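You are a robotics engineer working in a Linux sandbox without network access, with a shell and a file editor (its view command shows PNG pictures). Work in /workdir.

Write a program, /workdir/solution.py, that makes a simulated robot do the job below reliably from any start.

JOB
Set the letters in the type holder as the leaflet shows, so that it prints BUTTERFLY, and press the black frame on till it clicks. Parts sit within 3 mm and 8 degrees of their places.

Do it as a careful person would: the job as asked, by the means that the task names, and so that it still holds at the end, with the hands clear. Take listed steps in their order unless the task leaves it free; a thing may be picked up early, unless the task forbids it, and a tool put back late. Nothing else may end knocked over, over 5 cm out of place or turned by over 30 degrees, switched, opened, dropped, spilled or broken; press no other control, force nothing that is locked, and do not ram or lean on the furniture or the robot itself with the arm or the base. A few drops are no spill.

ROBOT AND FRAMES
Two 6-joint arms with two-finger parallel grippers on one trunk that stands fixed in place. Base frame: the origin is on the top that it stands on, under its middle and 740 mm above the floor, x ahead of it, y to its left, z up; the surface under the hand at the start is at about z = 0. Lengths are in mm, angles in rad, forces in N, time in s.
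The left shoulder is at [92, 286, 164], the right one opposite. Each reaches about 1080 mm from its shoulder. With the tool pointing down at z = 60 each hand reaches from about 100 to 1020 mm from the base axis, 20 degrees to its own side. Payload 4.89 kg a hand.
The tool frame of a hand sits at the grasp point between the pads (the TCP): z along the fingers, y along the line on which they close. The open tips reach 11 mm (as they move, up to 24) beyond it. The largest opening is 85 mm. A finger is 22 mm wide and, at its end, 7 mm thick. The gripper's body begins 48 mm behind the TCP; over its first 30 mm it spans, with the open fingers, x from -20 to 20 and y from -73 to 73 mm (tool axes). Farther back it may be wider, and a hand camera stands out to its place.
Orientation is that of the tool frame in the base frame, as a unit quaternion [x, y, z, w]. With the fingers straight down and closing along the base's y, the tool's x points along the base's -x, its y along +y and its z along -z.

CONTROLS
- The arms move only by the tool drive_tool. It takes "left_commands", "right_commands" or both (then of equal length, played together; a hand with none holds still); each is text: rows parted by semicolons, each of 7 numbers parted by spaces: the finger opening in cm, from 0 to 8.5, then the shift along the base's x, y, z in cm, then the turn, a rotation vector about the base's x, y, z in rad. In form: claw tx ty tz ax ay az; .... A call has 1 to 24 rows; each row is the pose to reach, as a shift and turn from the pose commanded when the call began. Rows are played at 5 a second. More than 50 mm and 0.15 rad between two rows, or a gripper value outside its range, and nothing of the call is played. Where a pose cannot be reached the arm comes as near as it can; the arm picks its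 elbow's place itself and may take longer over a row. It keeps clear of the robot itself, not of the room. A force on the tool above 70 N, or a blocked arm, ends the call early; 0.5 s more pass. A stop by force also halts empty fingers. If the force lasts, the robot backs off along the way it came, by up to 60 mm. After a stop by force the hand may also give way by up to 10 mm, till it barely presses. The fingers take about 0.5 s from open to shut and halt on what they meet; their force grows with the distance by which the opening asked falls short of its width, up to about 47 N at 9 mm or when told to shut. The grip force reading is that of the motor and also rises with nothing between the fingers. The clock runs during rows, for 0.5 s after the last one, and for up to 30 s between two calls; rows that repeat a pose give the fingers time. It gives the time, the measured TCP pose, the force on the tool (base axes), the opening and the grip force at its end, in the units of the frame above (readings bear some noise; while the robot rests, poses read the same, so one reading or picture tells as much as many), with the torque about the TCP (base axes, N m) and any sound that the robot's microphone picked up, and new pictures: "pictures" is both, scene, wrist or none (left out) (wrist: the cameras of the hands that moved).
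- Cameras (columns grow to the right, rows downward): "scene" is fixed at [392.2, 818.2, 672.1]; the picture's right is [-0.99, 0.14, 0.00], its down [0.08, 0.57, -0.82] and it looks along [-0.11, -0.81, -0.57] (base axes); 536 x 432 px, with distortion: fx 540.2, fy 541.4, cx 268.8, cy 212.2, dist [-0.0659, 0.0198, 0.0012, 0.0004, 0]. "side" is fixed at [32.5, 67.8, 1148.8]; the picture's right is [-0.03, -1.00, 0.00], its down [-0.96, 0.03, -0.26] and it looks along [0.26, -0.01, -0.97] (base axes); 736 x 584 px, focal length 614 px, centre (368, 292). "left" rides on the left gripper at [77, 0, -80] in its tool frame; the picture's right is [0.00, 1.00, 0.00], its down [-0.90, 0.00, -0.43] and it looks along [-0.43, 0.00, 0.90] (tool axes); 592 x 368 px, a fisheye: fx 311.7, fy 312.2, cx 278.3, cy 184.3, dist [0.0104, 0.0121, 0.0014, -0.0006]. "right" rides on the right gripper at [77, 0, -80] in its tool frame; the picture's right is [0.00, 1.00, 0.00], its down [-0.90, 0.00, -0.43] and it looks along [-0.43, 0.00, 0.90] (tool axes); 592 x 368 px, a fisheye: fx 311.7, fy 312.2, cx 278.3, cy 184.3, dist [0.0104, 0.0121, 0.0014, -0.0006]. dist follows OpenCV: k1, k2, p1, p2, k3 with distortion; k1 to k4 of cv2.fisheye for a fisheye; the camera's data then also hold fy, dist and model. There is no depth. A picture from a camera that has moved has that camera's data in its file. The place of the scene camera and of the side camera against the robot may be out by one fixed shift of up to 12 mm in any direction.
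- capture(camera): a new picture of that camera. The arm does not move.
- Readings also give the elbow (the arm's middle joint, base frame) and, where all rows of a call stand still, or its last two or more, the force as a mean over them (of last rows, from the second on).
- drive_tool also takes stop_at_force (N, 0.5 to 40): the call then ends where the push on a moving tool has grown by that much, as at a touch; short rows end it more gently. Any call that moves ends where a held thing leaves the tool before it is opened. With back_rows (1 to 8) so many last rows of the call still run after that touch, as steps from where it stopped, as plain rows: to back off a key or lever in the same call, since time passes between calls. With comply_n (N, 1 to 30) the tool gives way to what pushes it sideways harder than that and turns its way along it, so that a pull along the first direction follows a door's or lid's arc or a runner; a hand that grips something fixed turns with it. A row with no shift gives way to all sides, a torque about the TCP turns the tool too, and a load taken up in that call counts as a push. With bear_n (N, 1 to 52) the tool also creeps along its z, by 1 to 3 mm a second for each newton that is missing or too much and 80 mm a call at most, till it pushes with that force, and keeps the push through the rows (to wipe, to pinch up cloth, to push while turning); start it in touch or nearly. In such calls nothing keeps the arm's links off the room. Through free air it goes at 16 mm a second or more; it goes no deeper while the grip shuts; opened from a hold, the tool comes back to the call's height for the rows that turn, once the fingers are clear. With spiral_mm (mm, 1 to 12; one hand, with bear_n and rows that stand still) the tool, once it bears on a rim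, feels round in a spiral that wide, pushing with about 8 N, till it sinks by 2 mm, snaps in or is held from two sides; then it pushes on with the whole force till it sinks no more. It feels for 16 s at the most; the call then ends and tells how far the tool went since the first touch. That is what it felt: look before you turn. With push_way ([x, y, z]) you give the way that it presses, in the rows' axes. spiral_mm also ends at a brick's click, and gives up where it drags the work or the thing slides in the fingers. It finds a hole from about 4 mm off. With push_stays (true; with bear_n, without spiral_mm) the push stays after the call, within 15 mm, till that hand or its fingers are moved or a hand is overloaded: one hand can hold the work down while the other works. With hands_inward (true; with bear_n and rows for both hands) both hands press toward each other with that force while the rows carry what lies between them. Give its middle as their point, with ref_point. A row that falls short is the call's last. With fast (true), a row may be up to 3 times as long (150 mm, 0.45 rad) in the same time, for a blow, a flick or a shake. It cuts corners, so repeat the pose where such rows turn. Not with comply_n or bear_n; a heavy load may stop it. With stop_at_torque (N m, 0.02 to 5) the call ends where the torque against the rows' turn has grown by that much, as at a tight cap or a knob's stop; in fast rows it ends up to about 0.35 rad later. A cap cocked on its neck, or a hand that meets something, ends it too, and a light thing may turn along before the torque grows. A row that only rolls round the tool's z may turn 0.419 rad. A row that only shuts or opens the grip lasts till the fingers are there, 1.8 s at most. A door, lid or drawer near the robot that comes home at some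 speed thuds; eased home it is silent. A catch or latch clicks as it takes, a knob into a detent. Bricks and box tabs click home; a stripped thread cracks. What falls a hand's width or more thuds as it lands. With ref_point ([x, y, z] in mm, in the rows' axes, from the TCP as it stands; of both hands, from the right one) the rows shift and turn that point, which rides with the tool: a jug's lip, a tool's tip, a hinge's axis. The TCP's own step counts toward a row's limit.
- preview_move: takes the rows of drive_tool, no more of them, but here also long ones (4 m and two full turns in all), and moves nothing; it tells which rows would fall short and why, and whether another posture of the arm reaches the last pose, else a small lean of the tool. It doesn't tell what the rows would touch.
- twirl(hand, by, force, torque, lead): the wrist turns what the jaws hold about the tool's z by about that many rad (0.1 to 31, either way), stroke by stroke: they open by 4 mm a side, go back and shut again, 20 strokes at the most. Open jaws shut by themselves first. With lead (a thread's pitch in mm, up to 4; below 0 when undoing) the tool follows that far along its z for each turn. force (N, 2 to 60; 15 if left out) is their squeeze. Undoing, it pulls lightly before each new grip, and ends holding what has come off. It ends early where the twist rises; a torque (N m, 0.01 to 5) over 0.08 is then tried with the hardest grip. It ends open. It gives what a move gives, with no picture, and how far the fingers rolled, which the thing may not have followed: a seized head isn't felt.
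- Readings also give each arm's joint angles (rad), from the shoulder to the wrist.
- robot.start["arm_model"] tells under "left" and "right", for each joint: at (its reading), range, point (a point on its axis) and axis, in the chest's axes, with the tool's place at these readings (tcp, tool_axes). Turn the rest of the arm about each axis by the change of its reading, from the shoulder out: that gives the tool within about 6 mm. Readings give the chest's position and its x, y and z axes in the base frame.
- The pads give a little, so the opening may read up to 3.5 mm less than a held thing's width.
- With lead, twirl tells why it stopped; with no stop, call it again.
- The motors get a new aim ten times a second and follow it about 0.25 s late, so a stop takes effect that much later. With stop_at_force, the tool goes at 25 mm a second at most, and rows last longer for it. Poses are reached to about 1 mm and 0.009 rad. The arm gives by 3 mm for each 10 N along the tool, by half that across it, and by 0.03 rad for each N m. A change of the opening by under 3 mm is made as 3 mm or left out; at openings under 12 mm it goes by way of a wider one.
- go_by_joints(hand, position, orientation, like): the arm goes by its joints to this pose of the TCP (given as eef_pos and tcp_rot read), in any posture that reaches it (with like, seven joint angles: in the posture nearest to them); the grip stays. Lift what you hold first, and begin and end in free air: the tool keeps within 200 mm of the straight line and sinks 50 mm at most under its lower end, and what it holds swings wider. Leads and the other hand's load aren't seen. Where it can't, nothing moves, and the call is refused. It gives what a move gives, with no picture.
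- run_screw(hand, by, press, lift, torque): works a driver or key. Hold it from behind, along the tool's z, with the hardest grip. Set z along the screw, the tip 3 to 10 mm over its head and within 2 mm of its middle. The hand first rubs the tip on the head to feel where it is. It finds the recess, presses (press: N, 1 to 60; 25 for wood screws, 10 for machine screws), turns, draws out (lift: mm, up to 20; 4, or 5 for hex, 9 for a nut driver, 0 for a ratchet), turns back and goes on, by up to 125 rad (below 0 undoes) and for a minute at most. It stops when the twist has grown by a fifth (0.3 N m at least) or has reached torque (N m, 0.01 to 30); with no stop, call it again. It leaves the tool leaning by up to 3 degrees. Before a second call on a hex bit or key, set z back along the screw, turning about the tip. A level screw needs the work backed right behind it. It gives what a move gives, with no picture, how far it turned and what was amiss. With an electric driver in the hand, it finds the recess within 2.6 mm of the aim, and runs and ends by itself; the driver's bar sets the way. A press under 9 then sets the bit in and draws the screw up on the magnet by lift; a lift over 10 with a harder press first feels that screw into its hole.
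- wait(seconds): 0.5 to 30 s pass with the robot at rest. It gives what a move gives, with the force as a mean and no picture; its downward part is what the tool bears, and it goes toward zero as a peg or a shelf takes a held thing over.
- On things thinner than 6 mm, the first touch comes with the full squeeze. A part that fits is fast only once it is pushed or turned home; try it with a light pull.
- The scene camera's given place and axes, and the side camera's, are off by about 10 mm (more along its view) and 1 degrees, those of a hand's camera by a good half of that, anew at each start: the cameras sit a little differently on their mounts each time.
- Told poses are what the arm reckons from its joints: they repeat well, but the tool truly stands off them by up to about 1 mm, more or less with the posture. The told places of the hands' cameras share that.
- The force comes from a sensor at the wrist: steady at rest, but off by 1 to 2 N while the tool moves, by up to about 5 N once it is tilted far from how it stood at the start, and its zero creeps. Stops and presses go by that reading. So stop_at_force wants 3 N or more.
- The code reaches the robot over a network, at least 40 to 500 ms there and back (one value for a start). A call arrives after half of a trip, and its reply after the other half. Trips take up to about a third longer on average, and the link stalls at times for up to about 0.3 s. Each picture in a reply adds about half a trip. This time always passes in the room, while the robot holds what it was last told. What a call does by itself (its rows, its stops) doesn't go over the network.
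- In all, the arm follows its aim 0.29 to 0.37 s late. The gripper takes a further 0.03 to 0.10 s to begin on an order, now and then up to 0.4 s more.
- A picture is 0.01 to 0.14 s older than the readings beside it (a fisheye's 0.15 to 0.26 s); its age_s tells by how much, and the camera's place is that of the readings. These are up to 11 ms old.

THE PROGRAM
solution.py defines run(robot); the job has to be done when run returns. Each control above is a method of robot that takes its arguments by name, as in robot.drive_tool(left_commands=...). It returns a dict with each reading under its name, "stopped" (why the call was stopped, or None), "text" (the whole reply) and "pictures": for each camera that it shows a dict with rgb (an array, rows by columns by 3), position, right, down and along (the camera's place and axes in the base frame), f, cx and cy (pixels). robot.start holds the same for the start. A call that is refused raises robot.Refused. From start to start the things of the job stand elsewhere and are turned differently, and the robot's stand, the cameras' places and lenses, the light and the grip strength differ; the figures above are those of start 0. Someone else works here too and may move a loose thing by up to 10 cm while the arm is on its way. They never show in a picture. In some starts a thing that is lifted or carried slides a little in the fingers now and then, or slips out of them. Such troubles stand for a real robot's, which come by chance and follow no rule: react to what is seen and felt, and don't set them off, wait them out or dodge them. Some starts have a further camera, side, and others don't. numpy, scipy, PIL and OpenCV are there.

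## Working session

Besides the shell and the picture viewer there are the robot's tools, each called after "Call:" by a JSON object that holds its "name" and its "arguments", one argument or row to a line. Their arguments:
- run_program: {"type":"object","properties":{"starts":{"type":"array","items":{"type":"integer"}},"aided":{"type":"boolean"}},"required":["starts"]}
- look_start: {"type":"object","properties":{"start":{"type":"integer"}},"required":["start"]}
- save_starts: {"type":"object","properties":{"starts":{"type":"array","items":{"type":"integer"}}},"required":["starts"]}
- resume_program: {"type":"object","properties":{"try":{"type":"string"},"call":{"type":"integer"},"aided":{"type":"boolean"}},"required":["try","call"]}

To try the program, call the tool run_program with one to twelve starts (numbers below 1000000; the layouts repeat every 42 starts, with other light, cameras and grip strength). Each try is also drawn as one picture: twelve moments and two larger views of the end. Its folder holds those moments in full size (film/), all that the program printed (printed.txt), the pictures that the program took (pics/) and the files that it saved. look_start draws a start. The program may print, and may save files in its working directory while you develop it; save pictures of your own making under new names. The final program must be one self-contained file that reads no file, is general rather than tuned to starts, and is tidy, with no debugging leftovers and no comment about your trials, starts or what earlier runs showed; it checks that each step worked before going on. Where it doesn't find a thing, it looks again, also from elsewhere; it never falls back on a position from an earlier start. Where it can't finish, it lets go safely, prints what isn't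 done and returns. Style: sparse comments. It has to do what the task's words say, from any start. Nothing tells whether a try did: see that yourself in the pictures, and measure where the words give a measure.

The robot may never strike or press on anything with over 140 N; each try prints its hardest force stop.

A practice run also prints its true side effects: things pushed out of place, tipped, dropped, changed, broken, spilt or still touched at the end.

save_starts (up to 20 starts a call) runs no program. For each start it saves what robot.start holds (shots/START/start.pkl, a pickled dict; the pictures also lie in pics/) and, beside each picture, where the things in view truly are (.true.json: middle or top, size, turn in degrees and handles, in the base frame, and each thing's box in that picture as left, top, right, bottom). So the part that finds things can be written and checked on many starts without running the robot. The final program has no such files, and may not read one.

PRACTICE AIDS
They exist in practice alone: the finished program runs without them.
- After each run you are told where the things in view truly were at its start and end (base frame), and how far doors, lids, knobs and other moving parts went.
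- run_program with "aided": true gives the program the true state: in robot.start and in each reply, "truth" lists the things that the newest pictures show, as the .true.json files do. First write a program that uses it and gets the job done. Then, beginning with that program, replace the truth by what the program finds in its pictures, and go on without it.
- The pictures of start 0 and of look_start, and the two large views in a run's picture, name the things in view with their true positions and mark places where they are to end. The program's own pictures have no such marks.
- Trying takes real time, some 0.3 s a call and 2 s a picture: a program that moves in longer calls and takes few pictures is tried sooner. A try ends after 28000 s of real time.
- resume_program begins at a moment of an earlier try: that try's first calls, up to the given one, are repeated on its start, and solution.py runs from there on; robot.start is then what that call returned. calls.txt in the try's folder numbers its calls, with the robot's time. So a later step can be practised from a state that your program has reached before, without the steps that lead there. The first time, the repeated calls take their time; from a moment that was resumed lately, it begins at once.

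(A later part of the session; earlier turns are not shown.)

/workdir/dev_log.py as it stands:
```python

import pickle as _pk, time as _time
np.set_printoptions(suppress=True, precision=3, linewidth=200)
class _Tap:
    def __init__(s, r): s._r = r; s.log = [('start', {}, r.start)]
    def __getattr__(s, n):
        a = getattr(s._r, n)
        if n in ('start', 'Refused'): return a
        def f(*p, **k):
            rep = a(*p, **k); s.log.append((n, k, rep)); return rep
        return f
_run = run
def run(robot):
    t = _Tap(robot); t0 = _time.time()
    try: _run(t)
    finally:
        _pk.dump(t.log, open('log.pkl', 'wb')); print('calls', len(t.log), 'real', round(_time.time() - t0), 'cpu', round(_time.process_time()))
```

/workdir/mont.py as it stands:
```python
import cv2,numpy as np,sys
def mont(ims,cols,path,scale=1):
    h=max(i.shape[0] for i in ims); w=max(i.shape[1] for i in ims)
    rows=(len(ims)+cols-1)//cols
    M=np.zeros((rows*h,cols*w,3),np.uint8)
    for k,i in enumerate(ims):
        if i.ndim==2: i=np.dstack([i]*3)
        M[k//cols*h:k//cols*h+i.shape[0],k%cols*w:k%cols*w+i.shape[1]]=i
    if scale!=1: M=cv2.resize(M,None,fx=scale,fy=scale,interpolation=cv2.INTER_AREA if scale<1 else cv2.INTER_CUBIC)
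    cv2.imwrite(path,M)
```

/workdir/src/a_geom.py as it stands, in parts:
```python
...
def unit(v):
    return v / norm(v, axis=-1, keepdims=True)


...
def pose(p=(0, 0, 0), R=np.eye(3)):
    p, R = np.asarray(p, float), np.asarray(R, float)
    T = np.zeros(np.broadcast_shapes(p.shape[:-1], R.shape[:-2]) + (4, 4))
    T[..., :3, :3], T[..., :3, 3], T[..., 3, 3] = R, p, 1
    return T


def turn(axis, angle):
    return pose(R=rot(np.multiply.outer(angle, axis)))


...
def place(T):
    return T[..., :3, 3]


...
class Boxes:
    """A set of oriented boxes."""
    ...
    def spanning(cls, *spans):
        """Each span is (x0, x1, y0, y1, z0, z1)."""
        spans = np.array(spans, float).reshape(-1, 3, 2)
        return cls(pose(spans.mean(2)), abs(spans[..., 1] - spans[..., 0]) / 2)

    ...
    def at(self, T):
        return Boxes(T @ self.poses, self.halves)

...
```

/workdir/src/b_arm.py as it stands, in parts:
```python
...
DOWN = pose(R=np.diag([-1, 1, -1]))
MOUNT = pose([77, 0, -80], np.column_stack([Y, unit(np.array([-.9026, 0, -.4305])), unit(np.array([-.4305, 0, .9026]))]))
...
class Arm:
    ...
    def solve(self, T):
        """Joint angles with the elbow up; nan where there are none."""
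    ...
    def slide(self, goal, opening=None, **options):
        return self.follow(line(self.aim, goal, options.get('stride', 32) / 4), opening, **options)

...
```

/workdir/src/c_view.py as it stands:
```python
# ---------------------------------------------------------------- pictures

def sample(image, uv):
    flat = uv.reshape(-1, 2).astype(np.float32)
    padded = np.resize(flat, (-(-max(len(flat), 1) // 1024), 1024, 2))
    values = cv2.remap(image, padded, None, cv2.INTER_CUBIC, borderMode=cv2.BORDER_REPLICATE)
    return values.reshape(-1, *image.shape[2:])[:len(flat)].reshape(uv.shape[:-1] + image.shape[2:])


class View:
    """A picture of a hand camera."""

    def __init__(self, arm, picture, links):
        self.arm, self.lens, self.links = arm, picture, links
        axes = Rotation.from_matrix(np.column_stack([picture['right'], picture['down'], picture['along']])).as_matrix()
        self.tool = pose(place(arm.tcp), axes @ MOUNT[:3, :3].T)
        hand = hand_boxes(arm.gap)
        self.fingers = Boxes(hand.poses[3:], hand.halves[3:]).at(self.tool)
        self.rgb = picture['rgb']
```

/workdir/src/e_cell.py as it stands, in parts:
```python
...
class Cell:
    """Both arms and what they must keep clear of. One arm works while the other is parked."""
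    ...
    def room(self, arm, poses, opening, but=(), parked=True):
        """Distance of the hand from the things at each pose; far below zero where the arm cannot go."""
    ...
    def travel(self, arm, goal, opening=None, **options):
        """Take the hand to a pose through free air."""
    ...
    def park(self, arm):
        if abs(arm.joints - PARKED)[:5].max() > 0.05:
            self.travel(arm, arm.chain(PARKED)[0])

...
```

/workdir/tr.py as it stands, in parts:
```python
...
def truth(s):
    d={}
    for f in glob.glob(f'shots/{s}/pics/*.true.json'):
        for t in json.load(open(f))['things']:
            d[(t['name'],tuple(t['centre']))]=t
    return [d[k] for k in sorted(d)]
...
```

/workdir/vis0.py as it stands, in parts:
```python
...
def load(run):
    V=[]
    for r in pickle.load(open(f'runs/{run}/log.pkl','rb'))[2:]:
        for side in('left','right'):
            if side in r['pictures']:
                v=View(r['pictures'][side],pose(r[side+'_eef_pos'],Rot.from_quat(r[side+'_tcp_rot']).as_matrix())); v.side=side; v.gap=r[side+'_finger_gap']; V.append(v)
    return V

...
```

Call:
{"name": "run_program", "arguments": {
  "starts": [1],
  "aided": true
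}}

```text
start 1: the program crashed; ended at 56 s after 24 calls; force stops 0; side effects: none; picture: runs/010_start1/film.png
truly, at the start (base frame, mm): letter b stamp middle [308.0, 444.0, 19.0], turned 18.0 degrees; letter u stamp middle [93.0, -207.0, 15.0], turned -178.0 degrees; letter t stamp middle [84.0, 221.0, 15.0], turned 93.0 degrees; letter t stamp middle [270.0, -115.0, 23.0], turned -27.0 degrees; letter e stamp middle [363.0, 277.0, 23.0], turned 74.0 degrees; letter r stamp middle [199.0, 206.0, 23.0], turned -57.0 degrees; letter f stamp middle [143.0, -82.0, 11.0], turned 65.0 degrees; letter l stamp middle [206.0, 301.0, 23.0], turned 47.0 degrees; letter y stamp middle [331.0, 323.0, 23.0], turned 52.0 degrees; clamp frame middle [392.0, -220.0, 21.0], turned -92.0 degrees; stamp leaflet middle [568.0, 95.0, 133.0], turned -89.0 degrees; floral fabric middle [337.0, 580.0, 24.0], its own corners [[270.0, 670.0, 5.0], [211.0, 574.0, 0.0], [350.0, 491.0, 26.0], [460.0, 493.0, 1.0]], 23% lying open; letter a stamp middle [307.0, 378.0, 23.0], turned -90.0 degrees; letter board middle [307.0, 308.0, 4.0], turned -90.0 degrees; type holder middle [267.0, 53.0, 16.0], turned -90.0 degrees; letter p stamp middle [307.0, 238.0, 23.0], turned -83.0 degrees
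truly, at the end (base frame, mm): letter b stamp middle [308.0, 444.0, 19.0], turned 18.0 degrees; letter u stamp middle [93.0, -207.0, 15.0], turned -178.0 degrees; letter t stamp middle [84.0, 221.0, 15.0], turned 93.0 degrees; letter t stamp middle [270.0, -115.0, 23.0], turned -27.0 degrees; letter e stamp middle [363.0, 277.0, 23.0], turned 74.0 degrees; letter r stamp middle [199.0, 206.0, 23.0], turned -57.0 degrees; letter f stamp middle [143.0, -82.0, 11.0], turned 65.0 degrees; letter l stamp middle [206.0, 301.0, 23.0], turned 47.0 degrees; letter y stamp middle [331.0, 323.0, 23.0], turned 52.0 degrees; clamp frame middle [392.0, -220.0, 21.0], turned -92.0 degrees; letter v stamp middle [300.0, -156.0, 23.0], turned -87.0 degrees; type board middle [312.0, -216.0, 9.0], turned -92.0 degrees; type holder middle [267.0, 53.0, 16.0], turned -90.0 degrees; floral fabric middle [337.0, 580.0, 24.0], its own corners [[270.0, 670.0, 5.0], [211.0, 574.0, 0.0], [350.0, 491.0, 26.0], [460.0, 493.0, 1.0]], 23% lying open; letter p stamp middle [307.0, 238.0, 23.0], turned -83.0 degrees; letter a stamp middle [307.0, 378.0, 23.0], turned -90.0 degrees
[{'name': 'letter b stamp', 'centre': [308.0, 444.0, 19.0], 'size': [14.0, 24.0, 31.0], 'yaw': 18.0, 'tilt': 23, 'foot_top_z': [0.0, 37.0]}, {'name': 'letter u stamp', 'centre': [93.0, -207.0, 15.0], 'size': [14.0, 24.0, 31.0], 'yaw': -178.0, 'tilt': 0, 'foot_top_z': [0.0, 31.0]}, {'name': 'letter t
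right 7.1 (340, -230, 0) [ 340. -230.  400.] [0. 1. 0.]
right 9.6 (340, 30, 0) [340.  29. 400.] [-0.  1.  0.]
right 13.2 [267.  53.  16.] [267.  53. 206.] [1. 0. 0.]
right 16.8 [267.  53.  16.] [267.  53. 206.] [ 0.  1. -0.]
right 20.7 [267.  53.  16.] [267.  53. 206.] [-1.  0.  0.]
right 23.1 (470, -80, 15) [470. -81. 251.] [-0.9 -0.5 -0. ]
right 25.2 (470, -260, 15) [ 469. -261.  250.] [-1.  0. -0.]
right 27.2 (450, -430, 15) [ 450. -430.  250.] [-1.  0. -0.]
right 29.3 (300, -420, 15) [ 300. -420.  249.] [-0.9  0.5  0. ]
right 31.5 (300, -230, 15) [ 300. -230.  250.] [-0.9  0.5  0. ]
right 33.6 (130, -260, 15) [ 130. -260.  250.] [-0.9  0.5  0. ]
right 35.8 (140, -80, 15) [140. -80. 251.] [-0.9  0.5  0. ]
no view ([93.0, -207.0, 15.0], 160)
right 42.4 [143.0, -82.0, 11.0] [ 123. -115.  166.] [-0.9  0.5 -0. ]
right 48.7 [143.0, -82.0, 11.0] [143.  28. 128.] [1. 0. 0.]
right 53.9 [143.0, -82.0, 11.0] [ 104. -148.  152.] [-0.9  0.5 -0. ]
calls 25 real 59 cpu 2
Traceback (most recent call last):
  File "solution.py", line 490, in run
    try: _run(t)
         ~~~~^^^
  File "solution.py", line 465, in run
    if s>0: look((340,280,0),400,arms=L,right=Y)
            ~~~~^^^^^^^^^^^^^^^^^^^^^^^^^^^^^^^^
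  File "solution.py", line 455, in look
    v=c.look(np.array(a[0],float),*a[1:],**k)
  File "solution.py", line 432, in look
    self.park(self.other(arm))
    ~~~~~~~~~^^^^^^^^^^^^^^^^^
  File "solution.py", line 402, in park
    self.travel(arm, arm.chain(PARKED)[0])
    ~~~~~~~~~~~^^^^^^^^^^^^^^^^^^^^^^^^^^^
  File "solution.py", line 397, in travel
    raise Trouble(stopped)
<run_path>.Trouble: stopped in row 4 (right hand): the arm was blocked; the commanded pose is now the measured one
```

View /workdir/runs/010_start1/film.png

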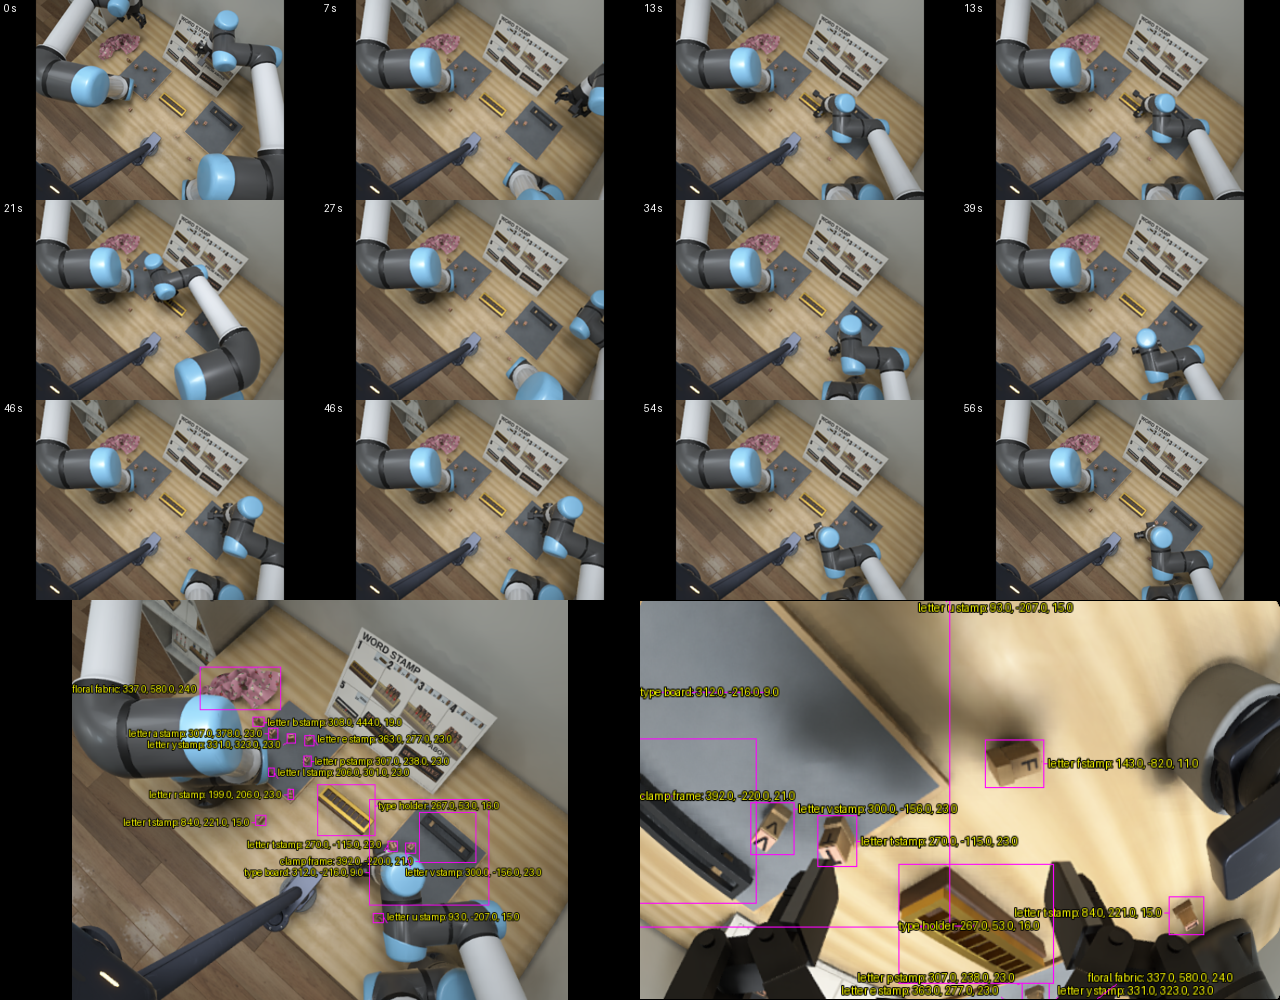

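```bash
cd /workdir && python3 - <<'E'
import pickle
L=pickle.load(open('runs/010_start1/log.pkl','rb'))
for n,k,r in L[-5:]:
    print(n,k.get('right_commands','')[:2000].replace(';','\n')[-400:]); print(r['right_eef_pos'],r['right_tcp_rot'],r['right_joint angles'],r['right_force'],r['stopped'])
print(L[-1][1]['right_commands'].replace(';','\n')); print(L[-1][2]['text'])
E
```

```text
drive_tool 8.50 1.8003 4.2098 -0.1595 0.04564 0.00724 0.02616
8.50 3.6006 8.4196 -0.3190 0.09136 0.01416 0.05347
8.50 4.5826 10.7159 -0.4060 0.11634 0.01780 0.06884
8.50 4.5826 10.7159 -0.4060 0.11634 0.01780 0.06884
8.50 4.5826 10.7159 -0.4060 0.11634 0.01780 0.06884
[159.4, -53.4, 81.6] [-0.499, 0.866, -0.018, -0.026] [0.953, -0.054, 0.0, 2.346, 2.231, 1.581, -0.093] [0.0, -0.4, -0.3] None
drive_tool 5174 -1.13528
8.50 8.8813 -9.1828 8.7450 0.00290 -0.05677 -1.27727
8.50 9.8682 -10.2031 9.7167 0.00288 -0.06148 -1.41927
8.50 10.8550 -11.2234 10.6883 0.00282 -0.06585 -1.56128
8.50 11.8418 -12.2437 11.6600 0.00274 -0.06987 -1.70330
8.50 12.8286 -13.2640 12.6317 0.00265 -0.07352 -1.84534
8.50 13.8154 -14.2843 13.6033 0.00257 -0.07679 -1.98738
8.50 14.0974 -14.5759 13.8810 0.00255 -0.07765 -2.02797
[300.1, -199.0, 220.6] [0.472, 0.882, 0.001, -0.001] [0.319, -0.452, 0.0, 2.238, 1.785, 1.569, 1.302] [-0.1, -0.1, -0.7] None
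drive_tool 1564
8.50 -5.8490 4.5918 -4.9190 -0.15140 0.06075 -0.22822
8.50 -8.7735 6.8927 -7.3784 -0.24114 0.04401 -0.33735
8.50 -11.5441 9.0725 -9.7085 -0.32318 -0.00314 -0.43720
8.50 -14.3147 11.2523 -12.0385 -0.39377 -0.07970 -0.53326
8.50 -15.7000 12.3422 -13.2035 -0.42222 -0.12811 -0.57977
8.50 -15.7000 12.3422 -13.2035 -0.42222 -0.12811 -0.57977
8.50 -15.7000 12.3422 -13.2035 -0.42222 -0.12811 -0.57977
[143.5, -76.1, 88.6] [0.69, 0.691, -0.152, 0.155] [1.089, 0.077, 0.0, 2.157, 1.843, 1.772, 2.698] [-0.4, -0.8, 1.3] None
drive_tool 5369 0.4968 -0.0805 0.23751 0.37404 2.01661
8.50 0.5727 0.5300 -0.0859 0.21480 0.36710 2.15926
8.50 0.6040 0.5589 -0.0906 0.18823 0.35848 2.28375
8.50 0.6353 0.5879 -0.0953 0.15488 0.34766 2.40763
8.50 0.6667 0.6169 -0.1000 0.11425 0.33486 2.53058
8.50 0.6845 0.6335 -0.1026 0.08755 0.32674 2.60026
8.50 0.6845 0.6335 -0.1026 0.08755 0.32674 2.60026
8.50 0.6845 0.6335 -0.1026 0.08755 0.32674 2.60026
[149.9, -69.7, 87.7] [-0.497, 0.863, 0.046, 0.082] [0.925, -0.216, 0.0, 2.555, 2.527, 1.552, -0.119] [-0.1, 0.0, -0.9] None
drive_tool -1.05094
8.50 17.4874 -32.5786 17.4705 -0.05203 0.11668 -1.16742
8.50 19.2362 -35.8365 19.2175 -0.05129 0.13262 -1.28380
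8.50 20.9849 -39.0943 20.9646 -0.04923 0.14924 -1.40007
8.50 22.7337 -42.3522 22.7116 -0.04577 0.16651 -1.51621
8.50 24.4824 -45.6101 24.4587 -0.04082 0.18441 -1.63221
8.50 26.2311 -48.8679 26.2057 -0.03431 0.20291 -1.74805
8.50 26.8869 -50.0896 26.8609 -0.03144 0.21000 -1.79145
[178.1, -110.1, 114.2] [-0.414, 0.906, 0.04, 0.077] [0.771, -0.393, 0.0, 2.562, 2.342, 1.546, -0.084] [0.0, -0.4, -0.7] stopped in row 4 (right hand): the arm was blocked; the commanded pose is now the measured one
8.50 1.7487 -3.2579 1.7470 -0.00929 0.00779 -0.11689
8.50 3.4975 -6.5157 3.4941 -0.01779 0.01651 -0.23377
8.50 5.2462 -9.7736 5.2411 -0.02546 0.02614 -0.35063
8.50 6.9950 -13.0314 6.9882 -0.03227 0.03665 -0.46747
8.50 8.7437 -16.2893 8.7352 -0.03815 0.04801 -0.58427
8.50 10.4925 -19.5472 10.4823 -0.04307 0.06020 -0.70103
8.50 12.2412 -22.8050 12.2293 -0.04697 0.07318 -0.81773
8.50 13.9899 -26.0629 13.9764 -0.04980 0.08694 -0.93437
8.50 15.7387 -29.3208 15.7234 -0.05151 0.10145 -1.05094
8.50 17.4874 -32.5786 17.4705 -0.05203 0.11668 -1.16742
8.50 19.2362 -35.8365 19.2175 -0.05129 0.13262 -1.28380
8.50 20.9849 -39.0943 20.9646 -0.04923 0.14924 -1.40007
8.50 22.7337 -42.3522 22.7116 -0.04577 0.16651 -1.51621
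8.50 24.4824 -45.6101 24.4587 -0.04082 0.18441 -1.63221
8.50 26.2311 -48.8679 26.2057 -0.03431 0.20291 -1.74805
8.50 26.8869 -50.0896 26.8609 -0.03144 0.21000 -1.79145
clock: 56.1
left_eef_pos: [418.8, 570.9, 355.4]
left_tcp_rot: [-0.366, 0.93, 0.001, -0.001]
left_force: [0.1, 0.3, 0.2]
left_torque: [-0.04, 0.0, 0.0]
left_finger_gap: 85.2
left_grip_force: 0.0
left_joint angles: [-0.747, -0.298, 0.0, 1.799, 1.499, 1.574, 0.005]
left_elbow: [-27.0, 330.0, 569.9]
right_eef_pos: [178.1, -110.1, 114.2]
right_tcp_rot: [-0.414, 0.906, 0.04, 0.077]
right_force: [0.0, -0.4, -0.7]
right_torque: [0.06, -0.02, 0.0]
right_finger_gap: 85.2
right_grip_force: 0.0
right_joint angles: [0.771, -0.393, 0.0, 2.562, 2.342, 1.546, -0.084]
right_elbow: [-61.0, -528.0, 557.0]
right joints allow a turn about the tool's z of: [3.142, -2.967]
the right forearm leant on something, up to 48 N
chest position: [0.1, -0.1, 163.8]
chest axes: [[1.0, -0.0001, 0.0], [0.0001, 1.0, 0.0], [0.0, 0.0, 1.0]]
hardest press of base, trunk or arm so far: 57 N
stops so far: 5
stopped in row 4 (right hand): the arm was blocked; the commanded pose is now the measured one
```

```bash
cd /workdir && python3 - <<'E'
import pickle
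L=pickle.load(open('runs/010_start1/log.pkl','rb'))
for i,(n,k,r) in enumerate(L):
    if 'right_eef_pos' in r: print(i,n,r['clock'],r['right_eef_pos'],r['right_joint angles'],r['right_elbow'],[l for l in r['text'].split('\n') if 'leant' in l or 'stopped' in l or 'hardest' in l])
print({k:v['position'] for k,v in L[0][2]['pictures'].items()})
E
ls runs/010_start1/film
```

```text
0 start 0.0 [473.4, 33.8, 277.6] [0.611, 0.264, 0.0, 1.447, 1.71, 1.571, 0.611] [147.1, -350.9, 574.0] []
1 drive_tool 1.4 [473.4, 33.8, 277.6] [0.611, 0.264, 0.0, 1.447, 1.71, 1.571, 0.611] [147.1, -350.9, 574.0] []
2 drive_tool 2.5 [473.4, 33.8, 350.4] [0.611, 0.255, 0.0, 1.272, 1.529, 1.571, 0.611] [143.9, -353.1, 575.1] []
3 drive_tool 4.5 [473.5, 33.9, 350.4] [0.611, 0.255, 0.0, 1.272, 1.527, 1.571, 0.611] [143.9, -353.1, 575.1] []
4 drive_tool 7.1 [388.5, -229.8, 300.1] [0.134, -0.147, 0.0, 1.777, 1.321, 1.529, 0.133] [-1.9, -420.9, 584.0] []
5 drive_tool 9.6 [388.2, 29.9, 300.5] [0.616, 0.237, 0.0, 1.388, 1.367, 1.389, 0.59] [137.8, -356.1, 577.1] []
6 drive_tool 13.2 [266.7, 4.3, 106.3] [0.7, 0.009, 0.0, 2.332, 2.548, 1.332, 2.295] [59.1, -412.0, 589.1] []
7 drive_tool 16.8 [315.8, 52.8, 106.1] [0.728, 0.316, 0.0, 1.813, 1.888, 1.365, 0.705] [154.0, -327.1, 567.9] []
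8 drive_tool 20.7 [267.4, 101.2, 106.1] [1.021, 0.429, 0.0, 1.639, 1.794, 1.733, -0.524] [146.1, -266.1, 551.0] []
9 drive_tool 23.1 [446.0, -38.5, 150.9] [0.668, 0.255, 0.0, 1.822, 2.033, 1.88, -1.417] [140.1, -347.8, 574.9] []
10 drive_tool 25.2 [469.8, -212.0, 150.1] [0.332, 0.094, 0.0, 2.0, 1.993, 1.868, -1.223] [96.0, -400.1, 586.9] []
11 drive_tool 27.2 [449.7, -381.4, 150.3] [-0.052, -0.117, 0.0, 2.246, 2.147, 1.885, -1.627] [11.1, -410.1, 586.1] []
12 drive_tool 29.3 [324.2, -378.0, 149.6] [-0.094, -0.4, 0.0, 2.395, 1.859, 1.852, -1.119] [-103.8, -398.1, 556.0] []
13 drive_tool 31.5 [324.2, -188.2, 150.5] [0.456, -0.101, 0.0, 2.15, 1.784, 1.744, -0.569] [17.9, -432.9, 587.1] []
14 drive_tool 33.6 [154.4, -218.5, 150.3] [0.644, -0.49, 0.0, 2.398, 1.616, 1.691, -0.386] [-105.1, -535.1, 539.0] []
15 drive_tool 35.8 [164.1, -38.2, 150.6] [0.974, 0.01, 0.0, 2.03, 1.726, 1.593, -0.072] [56.9, -412.0, 589.0] []
16 drive_tool 37.5 [113.4, -152.5, 92.5] [0.965, -0.337, 0.0, 2.505, 2.033, 1.677, -0.054] [-26.0, -531.1, 565.1] ['the right forearm leant on something, up to 100 N', 'hardest press of base, trunk or arm so far: 57 N', 'stopped in row 6 (right hand): the arm was blocked (forearm on something outside); the commanded pose is now the measured one']
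17 drive_tool 38.6 [114.0, -157.0, 89.6] [0.949, -0.342, 0.0, 2.515, 2.032, 1.672, -0.007] [-28.9, -532.0, 563.9] ['the right forearm leant on something, up to 41 N', 'hardest press of base, trunk or arm so far: 57 N', 'stopped in row 3 (right hand): the arm was blocked (forearm on something outside); the commanded pose is now the measured one']
18 drive_tool 39.6 [114.1, -159.0, 87.9] [0.932, -0.347, 0.0, 2.522, 2.03, 1.66, -0.03] [-32.0, -531.9, 564.1] ['the right forearm leant on something, up to 43 N', 'hardest press of base, trunk or arm so far: 57 N', 'stopped in row 2 (right hand): the arm was blocked (forearm on something outside); the commanded pose is now the measured one']
19 drive_tool 40.5 [113.2, -161.4, 85.7] [0.925, -0.351, 0.0, 2.531, 2.032, 1.656, -0.044] [-34.1, -532.1, 563.1] ['the right forearm leant on something, up to 73 N', 'hardest press of base, trunk or arm so far: 57 N', 'stopped in row 2 (right hand): the arm was blocked; the commanded pose is now the measured one']
20 drive_tool 42.4 [159.4, -53.4, 81.6] [0.953, -0.054, 0.0, 2.346, 2.231, 1.581, -0.093] [41.0, -434.0, 588.0] ['the right forearm leant on something, up to 13 N', 'hardest press of base, trunk or arm so far: 57 N']
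21 drive_tool 46.3 [300.1, -199.0, 220.6] [0.319, -0.452, 0.0, 2.238, 1.785, 1.569, 1.302] [-118.0, -472.1, 545.9] ['hardest press of base, trunk or arm so far: 57 N']
22 drive_tool 48.7 [143.5, -76.1, 88.6] [1.089, 0.077, 0.0, 2.157, 1.843, 1.772, 2.698] [69.2, -388.2, 588.1] ['hardest press of base, trunk or arm so far: 57 N']
23 drive_tool 53.9 [149.9, -69.7, 87.7] [0.925, -0.216, 0.0, 2.555, 2.527, 1.552, -0.119] [-1.0, -489.0, 579.0] ['hardest press of base, trunk or arm so far: 57 N']
24 drive_tool 56.1 [178.1, -110.1, 114.2] [0.771, -0.393, 0.0, 2.562, 2.342, 1.546, -0.084] [-61.0, -528.0, 557.0] ['the right forearm leant on something, up to 48 N', 'hardest press of base, trunk or arm so far: 57 N', 'stopped in row 4 (right hand): the arm was blocked; the commanded pose is now the measured one']
{'scene': array([   3.8,  -75.9, 1077.6]), 'right': array([396.6,  33.9, 358. ]), 'left': array([352.3, 461.4, 332.4]), 'side': array([-318.9,  705. ,  659.9])}
00_0s.png
01_7s.png
02_13s.png
03_13s.png
04_21s.png
05_27s.png
06_34s.png
07_39s.png
08_46s.png
09_46s.png
10_54s.png
11_56s.png
```

```bash
cd /workdir && python3 -c "
from mont import *
import glob
ims=[cv2.imread(f) for f in [glob.glob('shots/1/pics/*side.png')[0],'runs/010_start1/film/11_56s.png','runs/010_start1/film/07_39s.png','runs/010_start1/film/06_34s.png']]
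mont(ims,2,'v/a.png')
"
```

```text
(no output)
```

View /workdir/v/a.png

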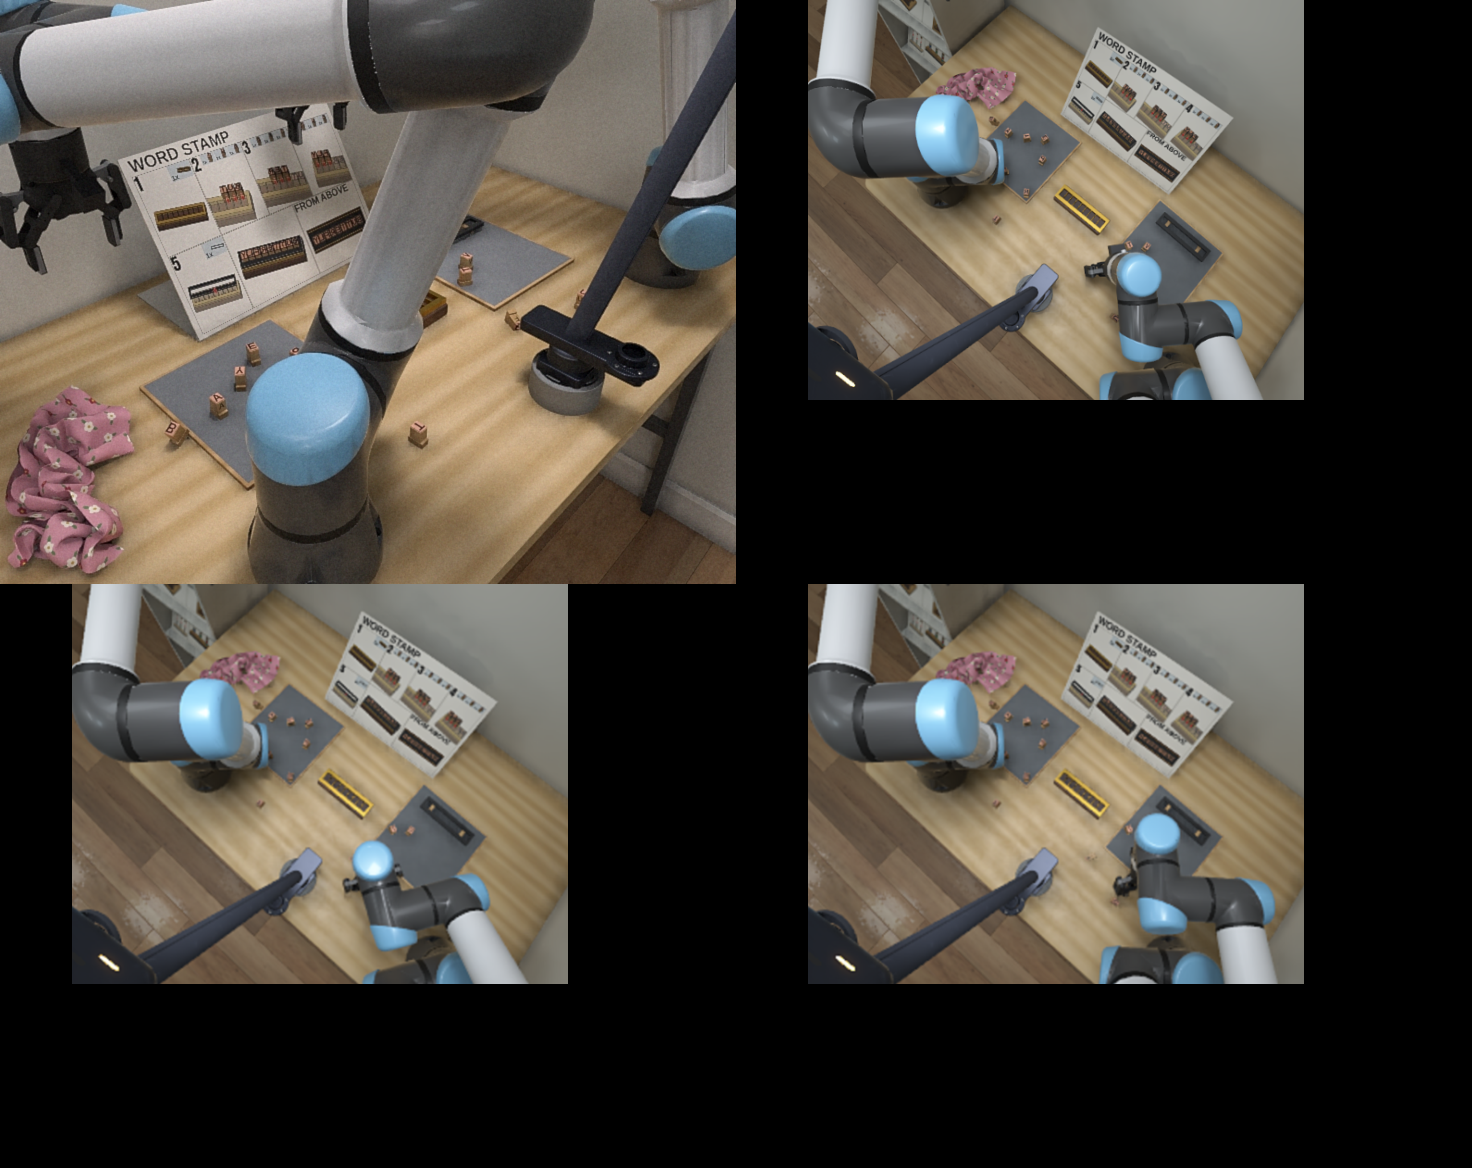

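```bash
cd /workdir && cat > exp2.py <<'E'
class Blob:
    def __init__(s,b): s.boxes=b
def camera_pose(eye,target):
    z=unit(np.array(target,float)-eye); x=unit(np.cross(z,Z)); return pose(eye,np.column_stack([x,np.cross(z,x),z]))
def run(robot):
    c=Cell(robot)
    c.things=[Blob(Boxes.spanning((0,750,-600,700,0,70))),Blob(Boxes.spanning((0,300,-450,450,0,296)).at(pose(390*X)@turn(Y,0.464)))]
    for a in c.arms:
        a.slide(pose(max(0,350-place(a.tcp)[2])*Z)@a.aim)
    c.travel(c.right,pose([480,-200,330],DOWN[:3,:3]))
    for arm,eye,tg in ((c.left,[330,60,560],[0,-600,500]),(c.left,[300,160,460],[-100,-600,400]),(c.left,[430,150,520],[450,-600,350]),(c.right,[380,-100,520],[600,700,300]),(c.right,[330,-100,520],[100,700,300])):
        if arm is c.right: c.park(c.left)
        for roll in (0,np.pi,0.5,-0.5):
            T=camera_pose(np.array(eye,float),tg)@turn(Z,roll)@inv(MOUNT)
            print(arm.solve(T),c.room(arm,T[None],85,parked=False))
            if c.room(arm,T[None],85,parked=False)[0]>10:
                try: c.travel(arm,T,hold=2,pictures='wrist'); break
                except Trouble as e: print(e)
E
cat src/a_geom.py src/b_arm.py src/c_view.py src/e_cell.py exp2.py dev_log.py > solution.py; python3 -c "import solution"
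cat > room.py <<'E'
import pickle,glob,cv2,numpy as np
from tr import truth
from mont import mont
ims=[]
for s in (0,1,7,35,23,2):
    st=pickle.load(open(f'shots/{s}/start.pkl','rb')); h=[t for t in truth(s) if t['name']=='type holder'][0]['centre']
    for cam in ('scene','side'):
        p=st['pictures'][cam]
        xs=np.arange(700,-700,-4.)+h[0]; ys=np.arange(1000,-1000,-4.)+h[1]
        P=np.stack([*np.meshgrid(xs,ys,indexing='ij'),np.zeros((len(xs),len(ys)))],-1)-p['position']
        Q=P@np.column_stack([p['right'],p['down'],p['along']]); u=Q[...,0]/Q[...,2]; v=Q[...,1]/Q[...,2]
        d=p.get('dist') or [0]*5; r2=u*u+v*v; k=1+d[0]*r2+d[1]*r2*r2
        im=cv2.remap(p['rgb'][...,::-1],(u*k*p['f']+p['cx']).astype('f4'),(v*k*p['f']+p['cy']).astype('f4'),1); im[Q[...,2]<=0]=0
        im=np.ascontiguousarray(im); im[::25,::5]=255; im[::5,::25]=255; im[175,:]=im[:,250]=(0,0,255); ims.append(im)
mont(ims,4,'v/a.png')
E
python3 room.py
```

```text
Traceback (most recent call last):
  File "/workdir/room.py", line 12, in <module>
    d=p.get('dist') or [0]*5; r2=u*u+v*v; k=1+d[0]*r2+d[1]*r2*r2
      ^^^^^^^^^^^^^^^^^^^^^^
ValueError: The truth value of an array with more than one element is ambiguous. Use a.any() or a.all()
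```

Call:
{"name": "run_program", "arguments": {
  "starts": [1],
  "aided": true
}}

```text
start 1: the program ran to its end; ended at 39 s after 12 calls; force stops 0; side effects: none; picture: runs/011_start1/film.png
truly, at the start (base frame, mm): letter b stamp middle [308.0, 444.0, 19.0], turned 18.0 degrees; letter u stamp middle [93.0, -207.0, 15.0], turned -178.0 degrees; letter t stamp middle [84.0, 221.0, 15.0], turned 93.0 degrees; letter t stamp middle [270.0, -115.0, 23.0], turned -27.0 degrees; letter e stamp middle [363.0, 277.0, 23.0], turned 74.0 degrees; letter r stamp middle [199.0, 206.0, 23.0], turned -57.0 degrees; letter f stamp middle [143.0, -82.0, 11.0], turned 65.0 degrees; letter l stamp middle [206.0, 301.0, 23.0], turned 47.0 degrees; letter y stamp middle [331.0, 323.0, 23.0], turned 52.0 degrees; clamp frame middle [392.0, -220.0, 21.0], turned -92.0 degrees; stamp leaflet middle [568.0, 95.0, 133.0], turned -89.0 degrees; floral fabric middle [337.0, 580.0, 24.0], its own corners [[270.0, 670.0, 5.0], [211.0, 574.0, 0.0], [350.0, 491.0, 26.0], [460.0, 493.0, 1.0]], 23% lying open; letter a stamp middle [307.0, 378.0, 23.0], turned -90.0 degrees; letter board middle [307.0, 308.0, 4.0], turned -90.0 degrees; type holder middle [267.0, 53.0, 16.0], turned -90.0 degrees; letter p stamp middle [307.0, 238.0, 23.0], turned -83.0 degrees
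truly, at the end (base frame, mm): letter b stamp middle [308.0, 444.0, 19.0], turned 18.0 degrees; letter u stamp middle [93.0, -207.0, 15.0], turned -178.0 degrees; letter t stamp middle [84.0, 221.0, 15.0], turned 93.0 degrees; letter t stamp middle [270.0, -115.0, 23.0], turned -27.0 degrees; letter e stamp middle [363.0, 277.0, 23.0], turned 74.0 degrees; letter r stamp middle [199.0, 206.0, 23.0], turned -57.0 degrees; letter f stamp middle [143.0, -82.0, 11.0], turned 65.0 degrees; letter l stamp middle [206.0, 301.0, 23.0], turned 47.0 degrees; letter y stamp middle [331.0, 323.0, 23.0], turned 52.0 degrees; clamp frame middle [392.0, -220.0, 21.0], turned -92.0 degrees; floral fabric middle [337.0, 580.0, 24.0], its own corners [[270.0, 670.0, 5.0], [211.0, 574.0, 0.0], [350.0, 491.0, 26.0], [460.0, 493.0, 1.0]], 23% lying open; letter a stamp middle [307.0, 378.0, 23.0], turned -90.0 degrees
[ 0.32   0.249  1.607 -0.925  0.39  -1.184] [148.579]
[ 0.058  0.07   1.997 -0.265  0.56  -0.679] [109.765]
[-0.014  0.265  1.756  5.107  0.223 -1.627] [-1000.]
[ 0.148 -0.212  1.578  1.582  0.687 -1.293] [169.385]
[ 0.156  0.132  2.17   4.301  0.461 -2.754] [78.951]
[ 0.145  0.093  1.775 -0.653  0.23  -0.938] [-1000.]
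[ 0.351 -0.285  1.589  1.387  0.706 -1.461] [248.191]
calls 13 real 32 cpu 1
```

View /workdir/v/a.png

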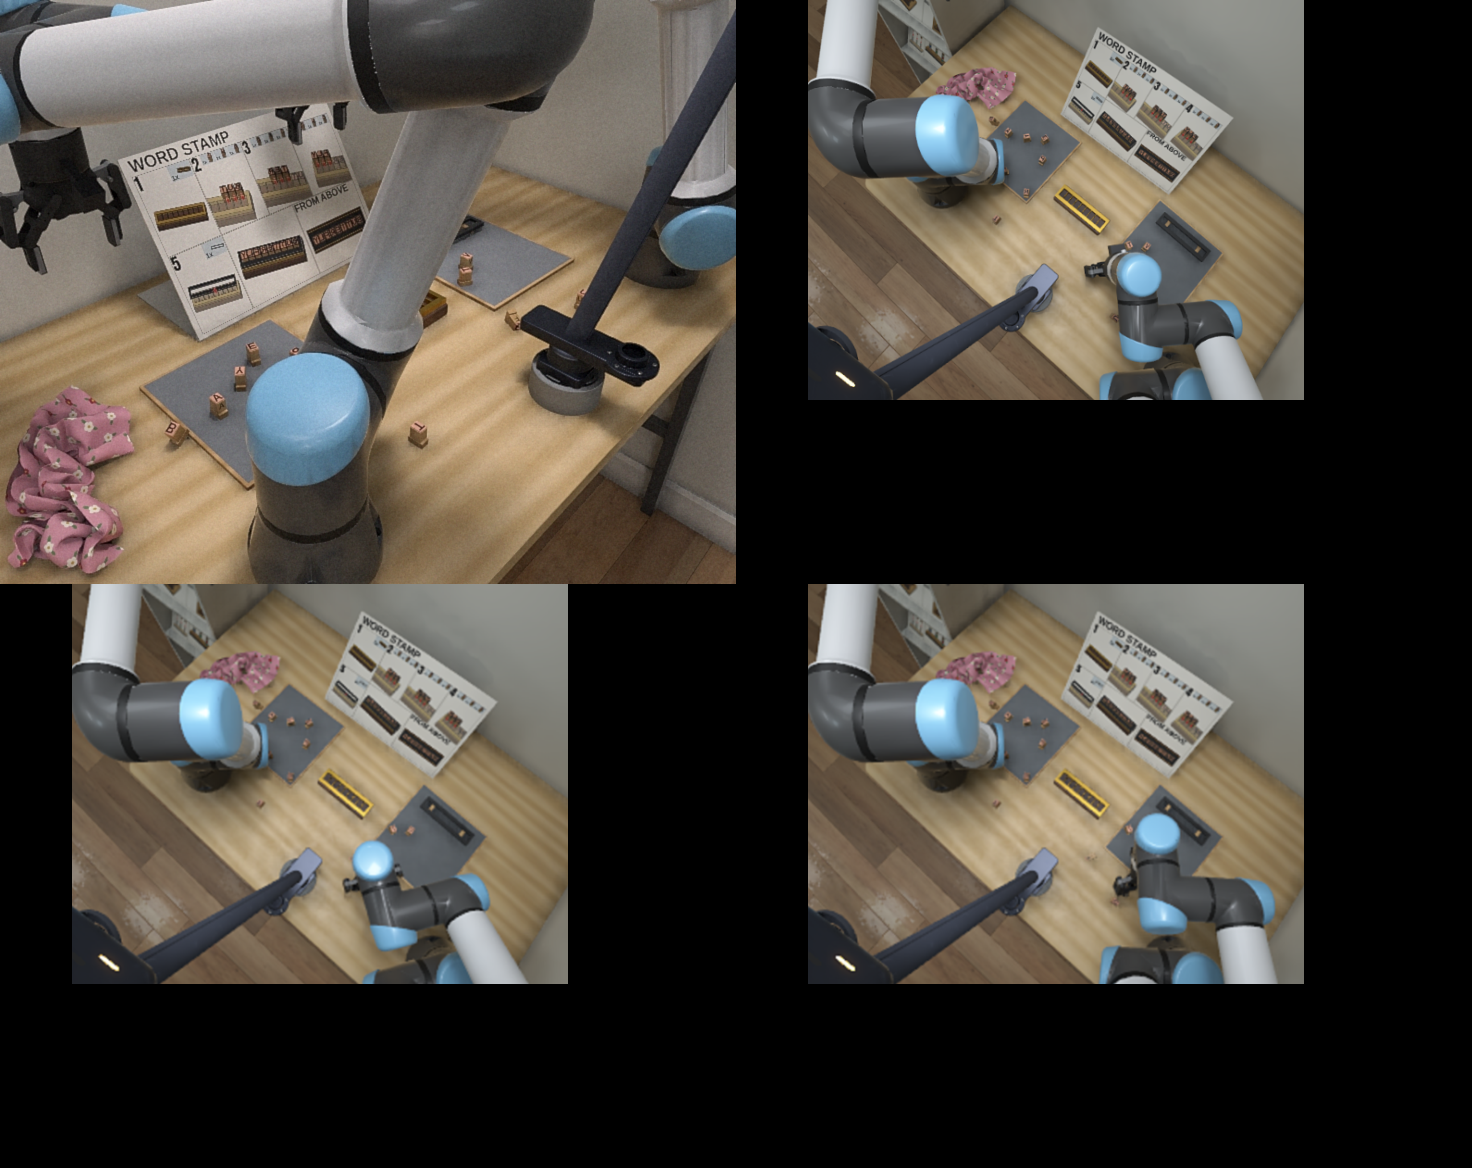

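```bash
cd /workdir && sed -i "s/d=p.get('dist') or \[0\]\*5/d=p.get('dist',[0]*5)/" room.py && python3 room.py; python3 -c "
from mont import *
import glob
fs=sorted(glob.glob('runs/011_start1/pics/*.png'))[4:]; print(fs)
mont([cv2.imread(f) for f in fs],3,'v/b.png')
"
```

```text
['runs/011_start1/pics/004_left.png', 'runs/011_start1/pics/006_left.png', 'runs/011_start1/pics/009_left.png', 'runs/011_start1/pics/014_right.png', 'runs/011_start1/pics/017_right.png']
```

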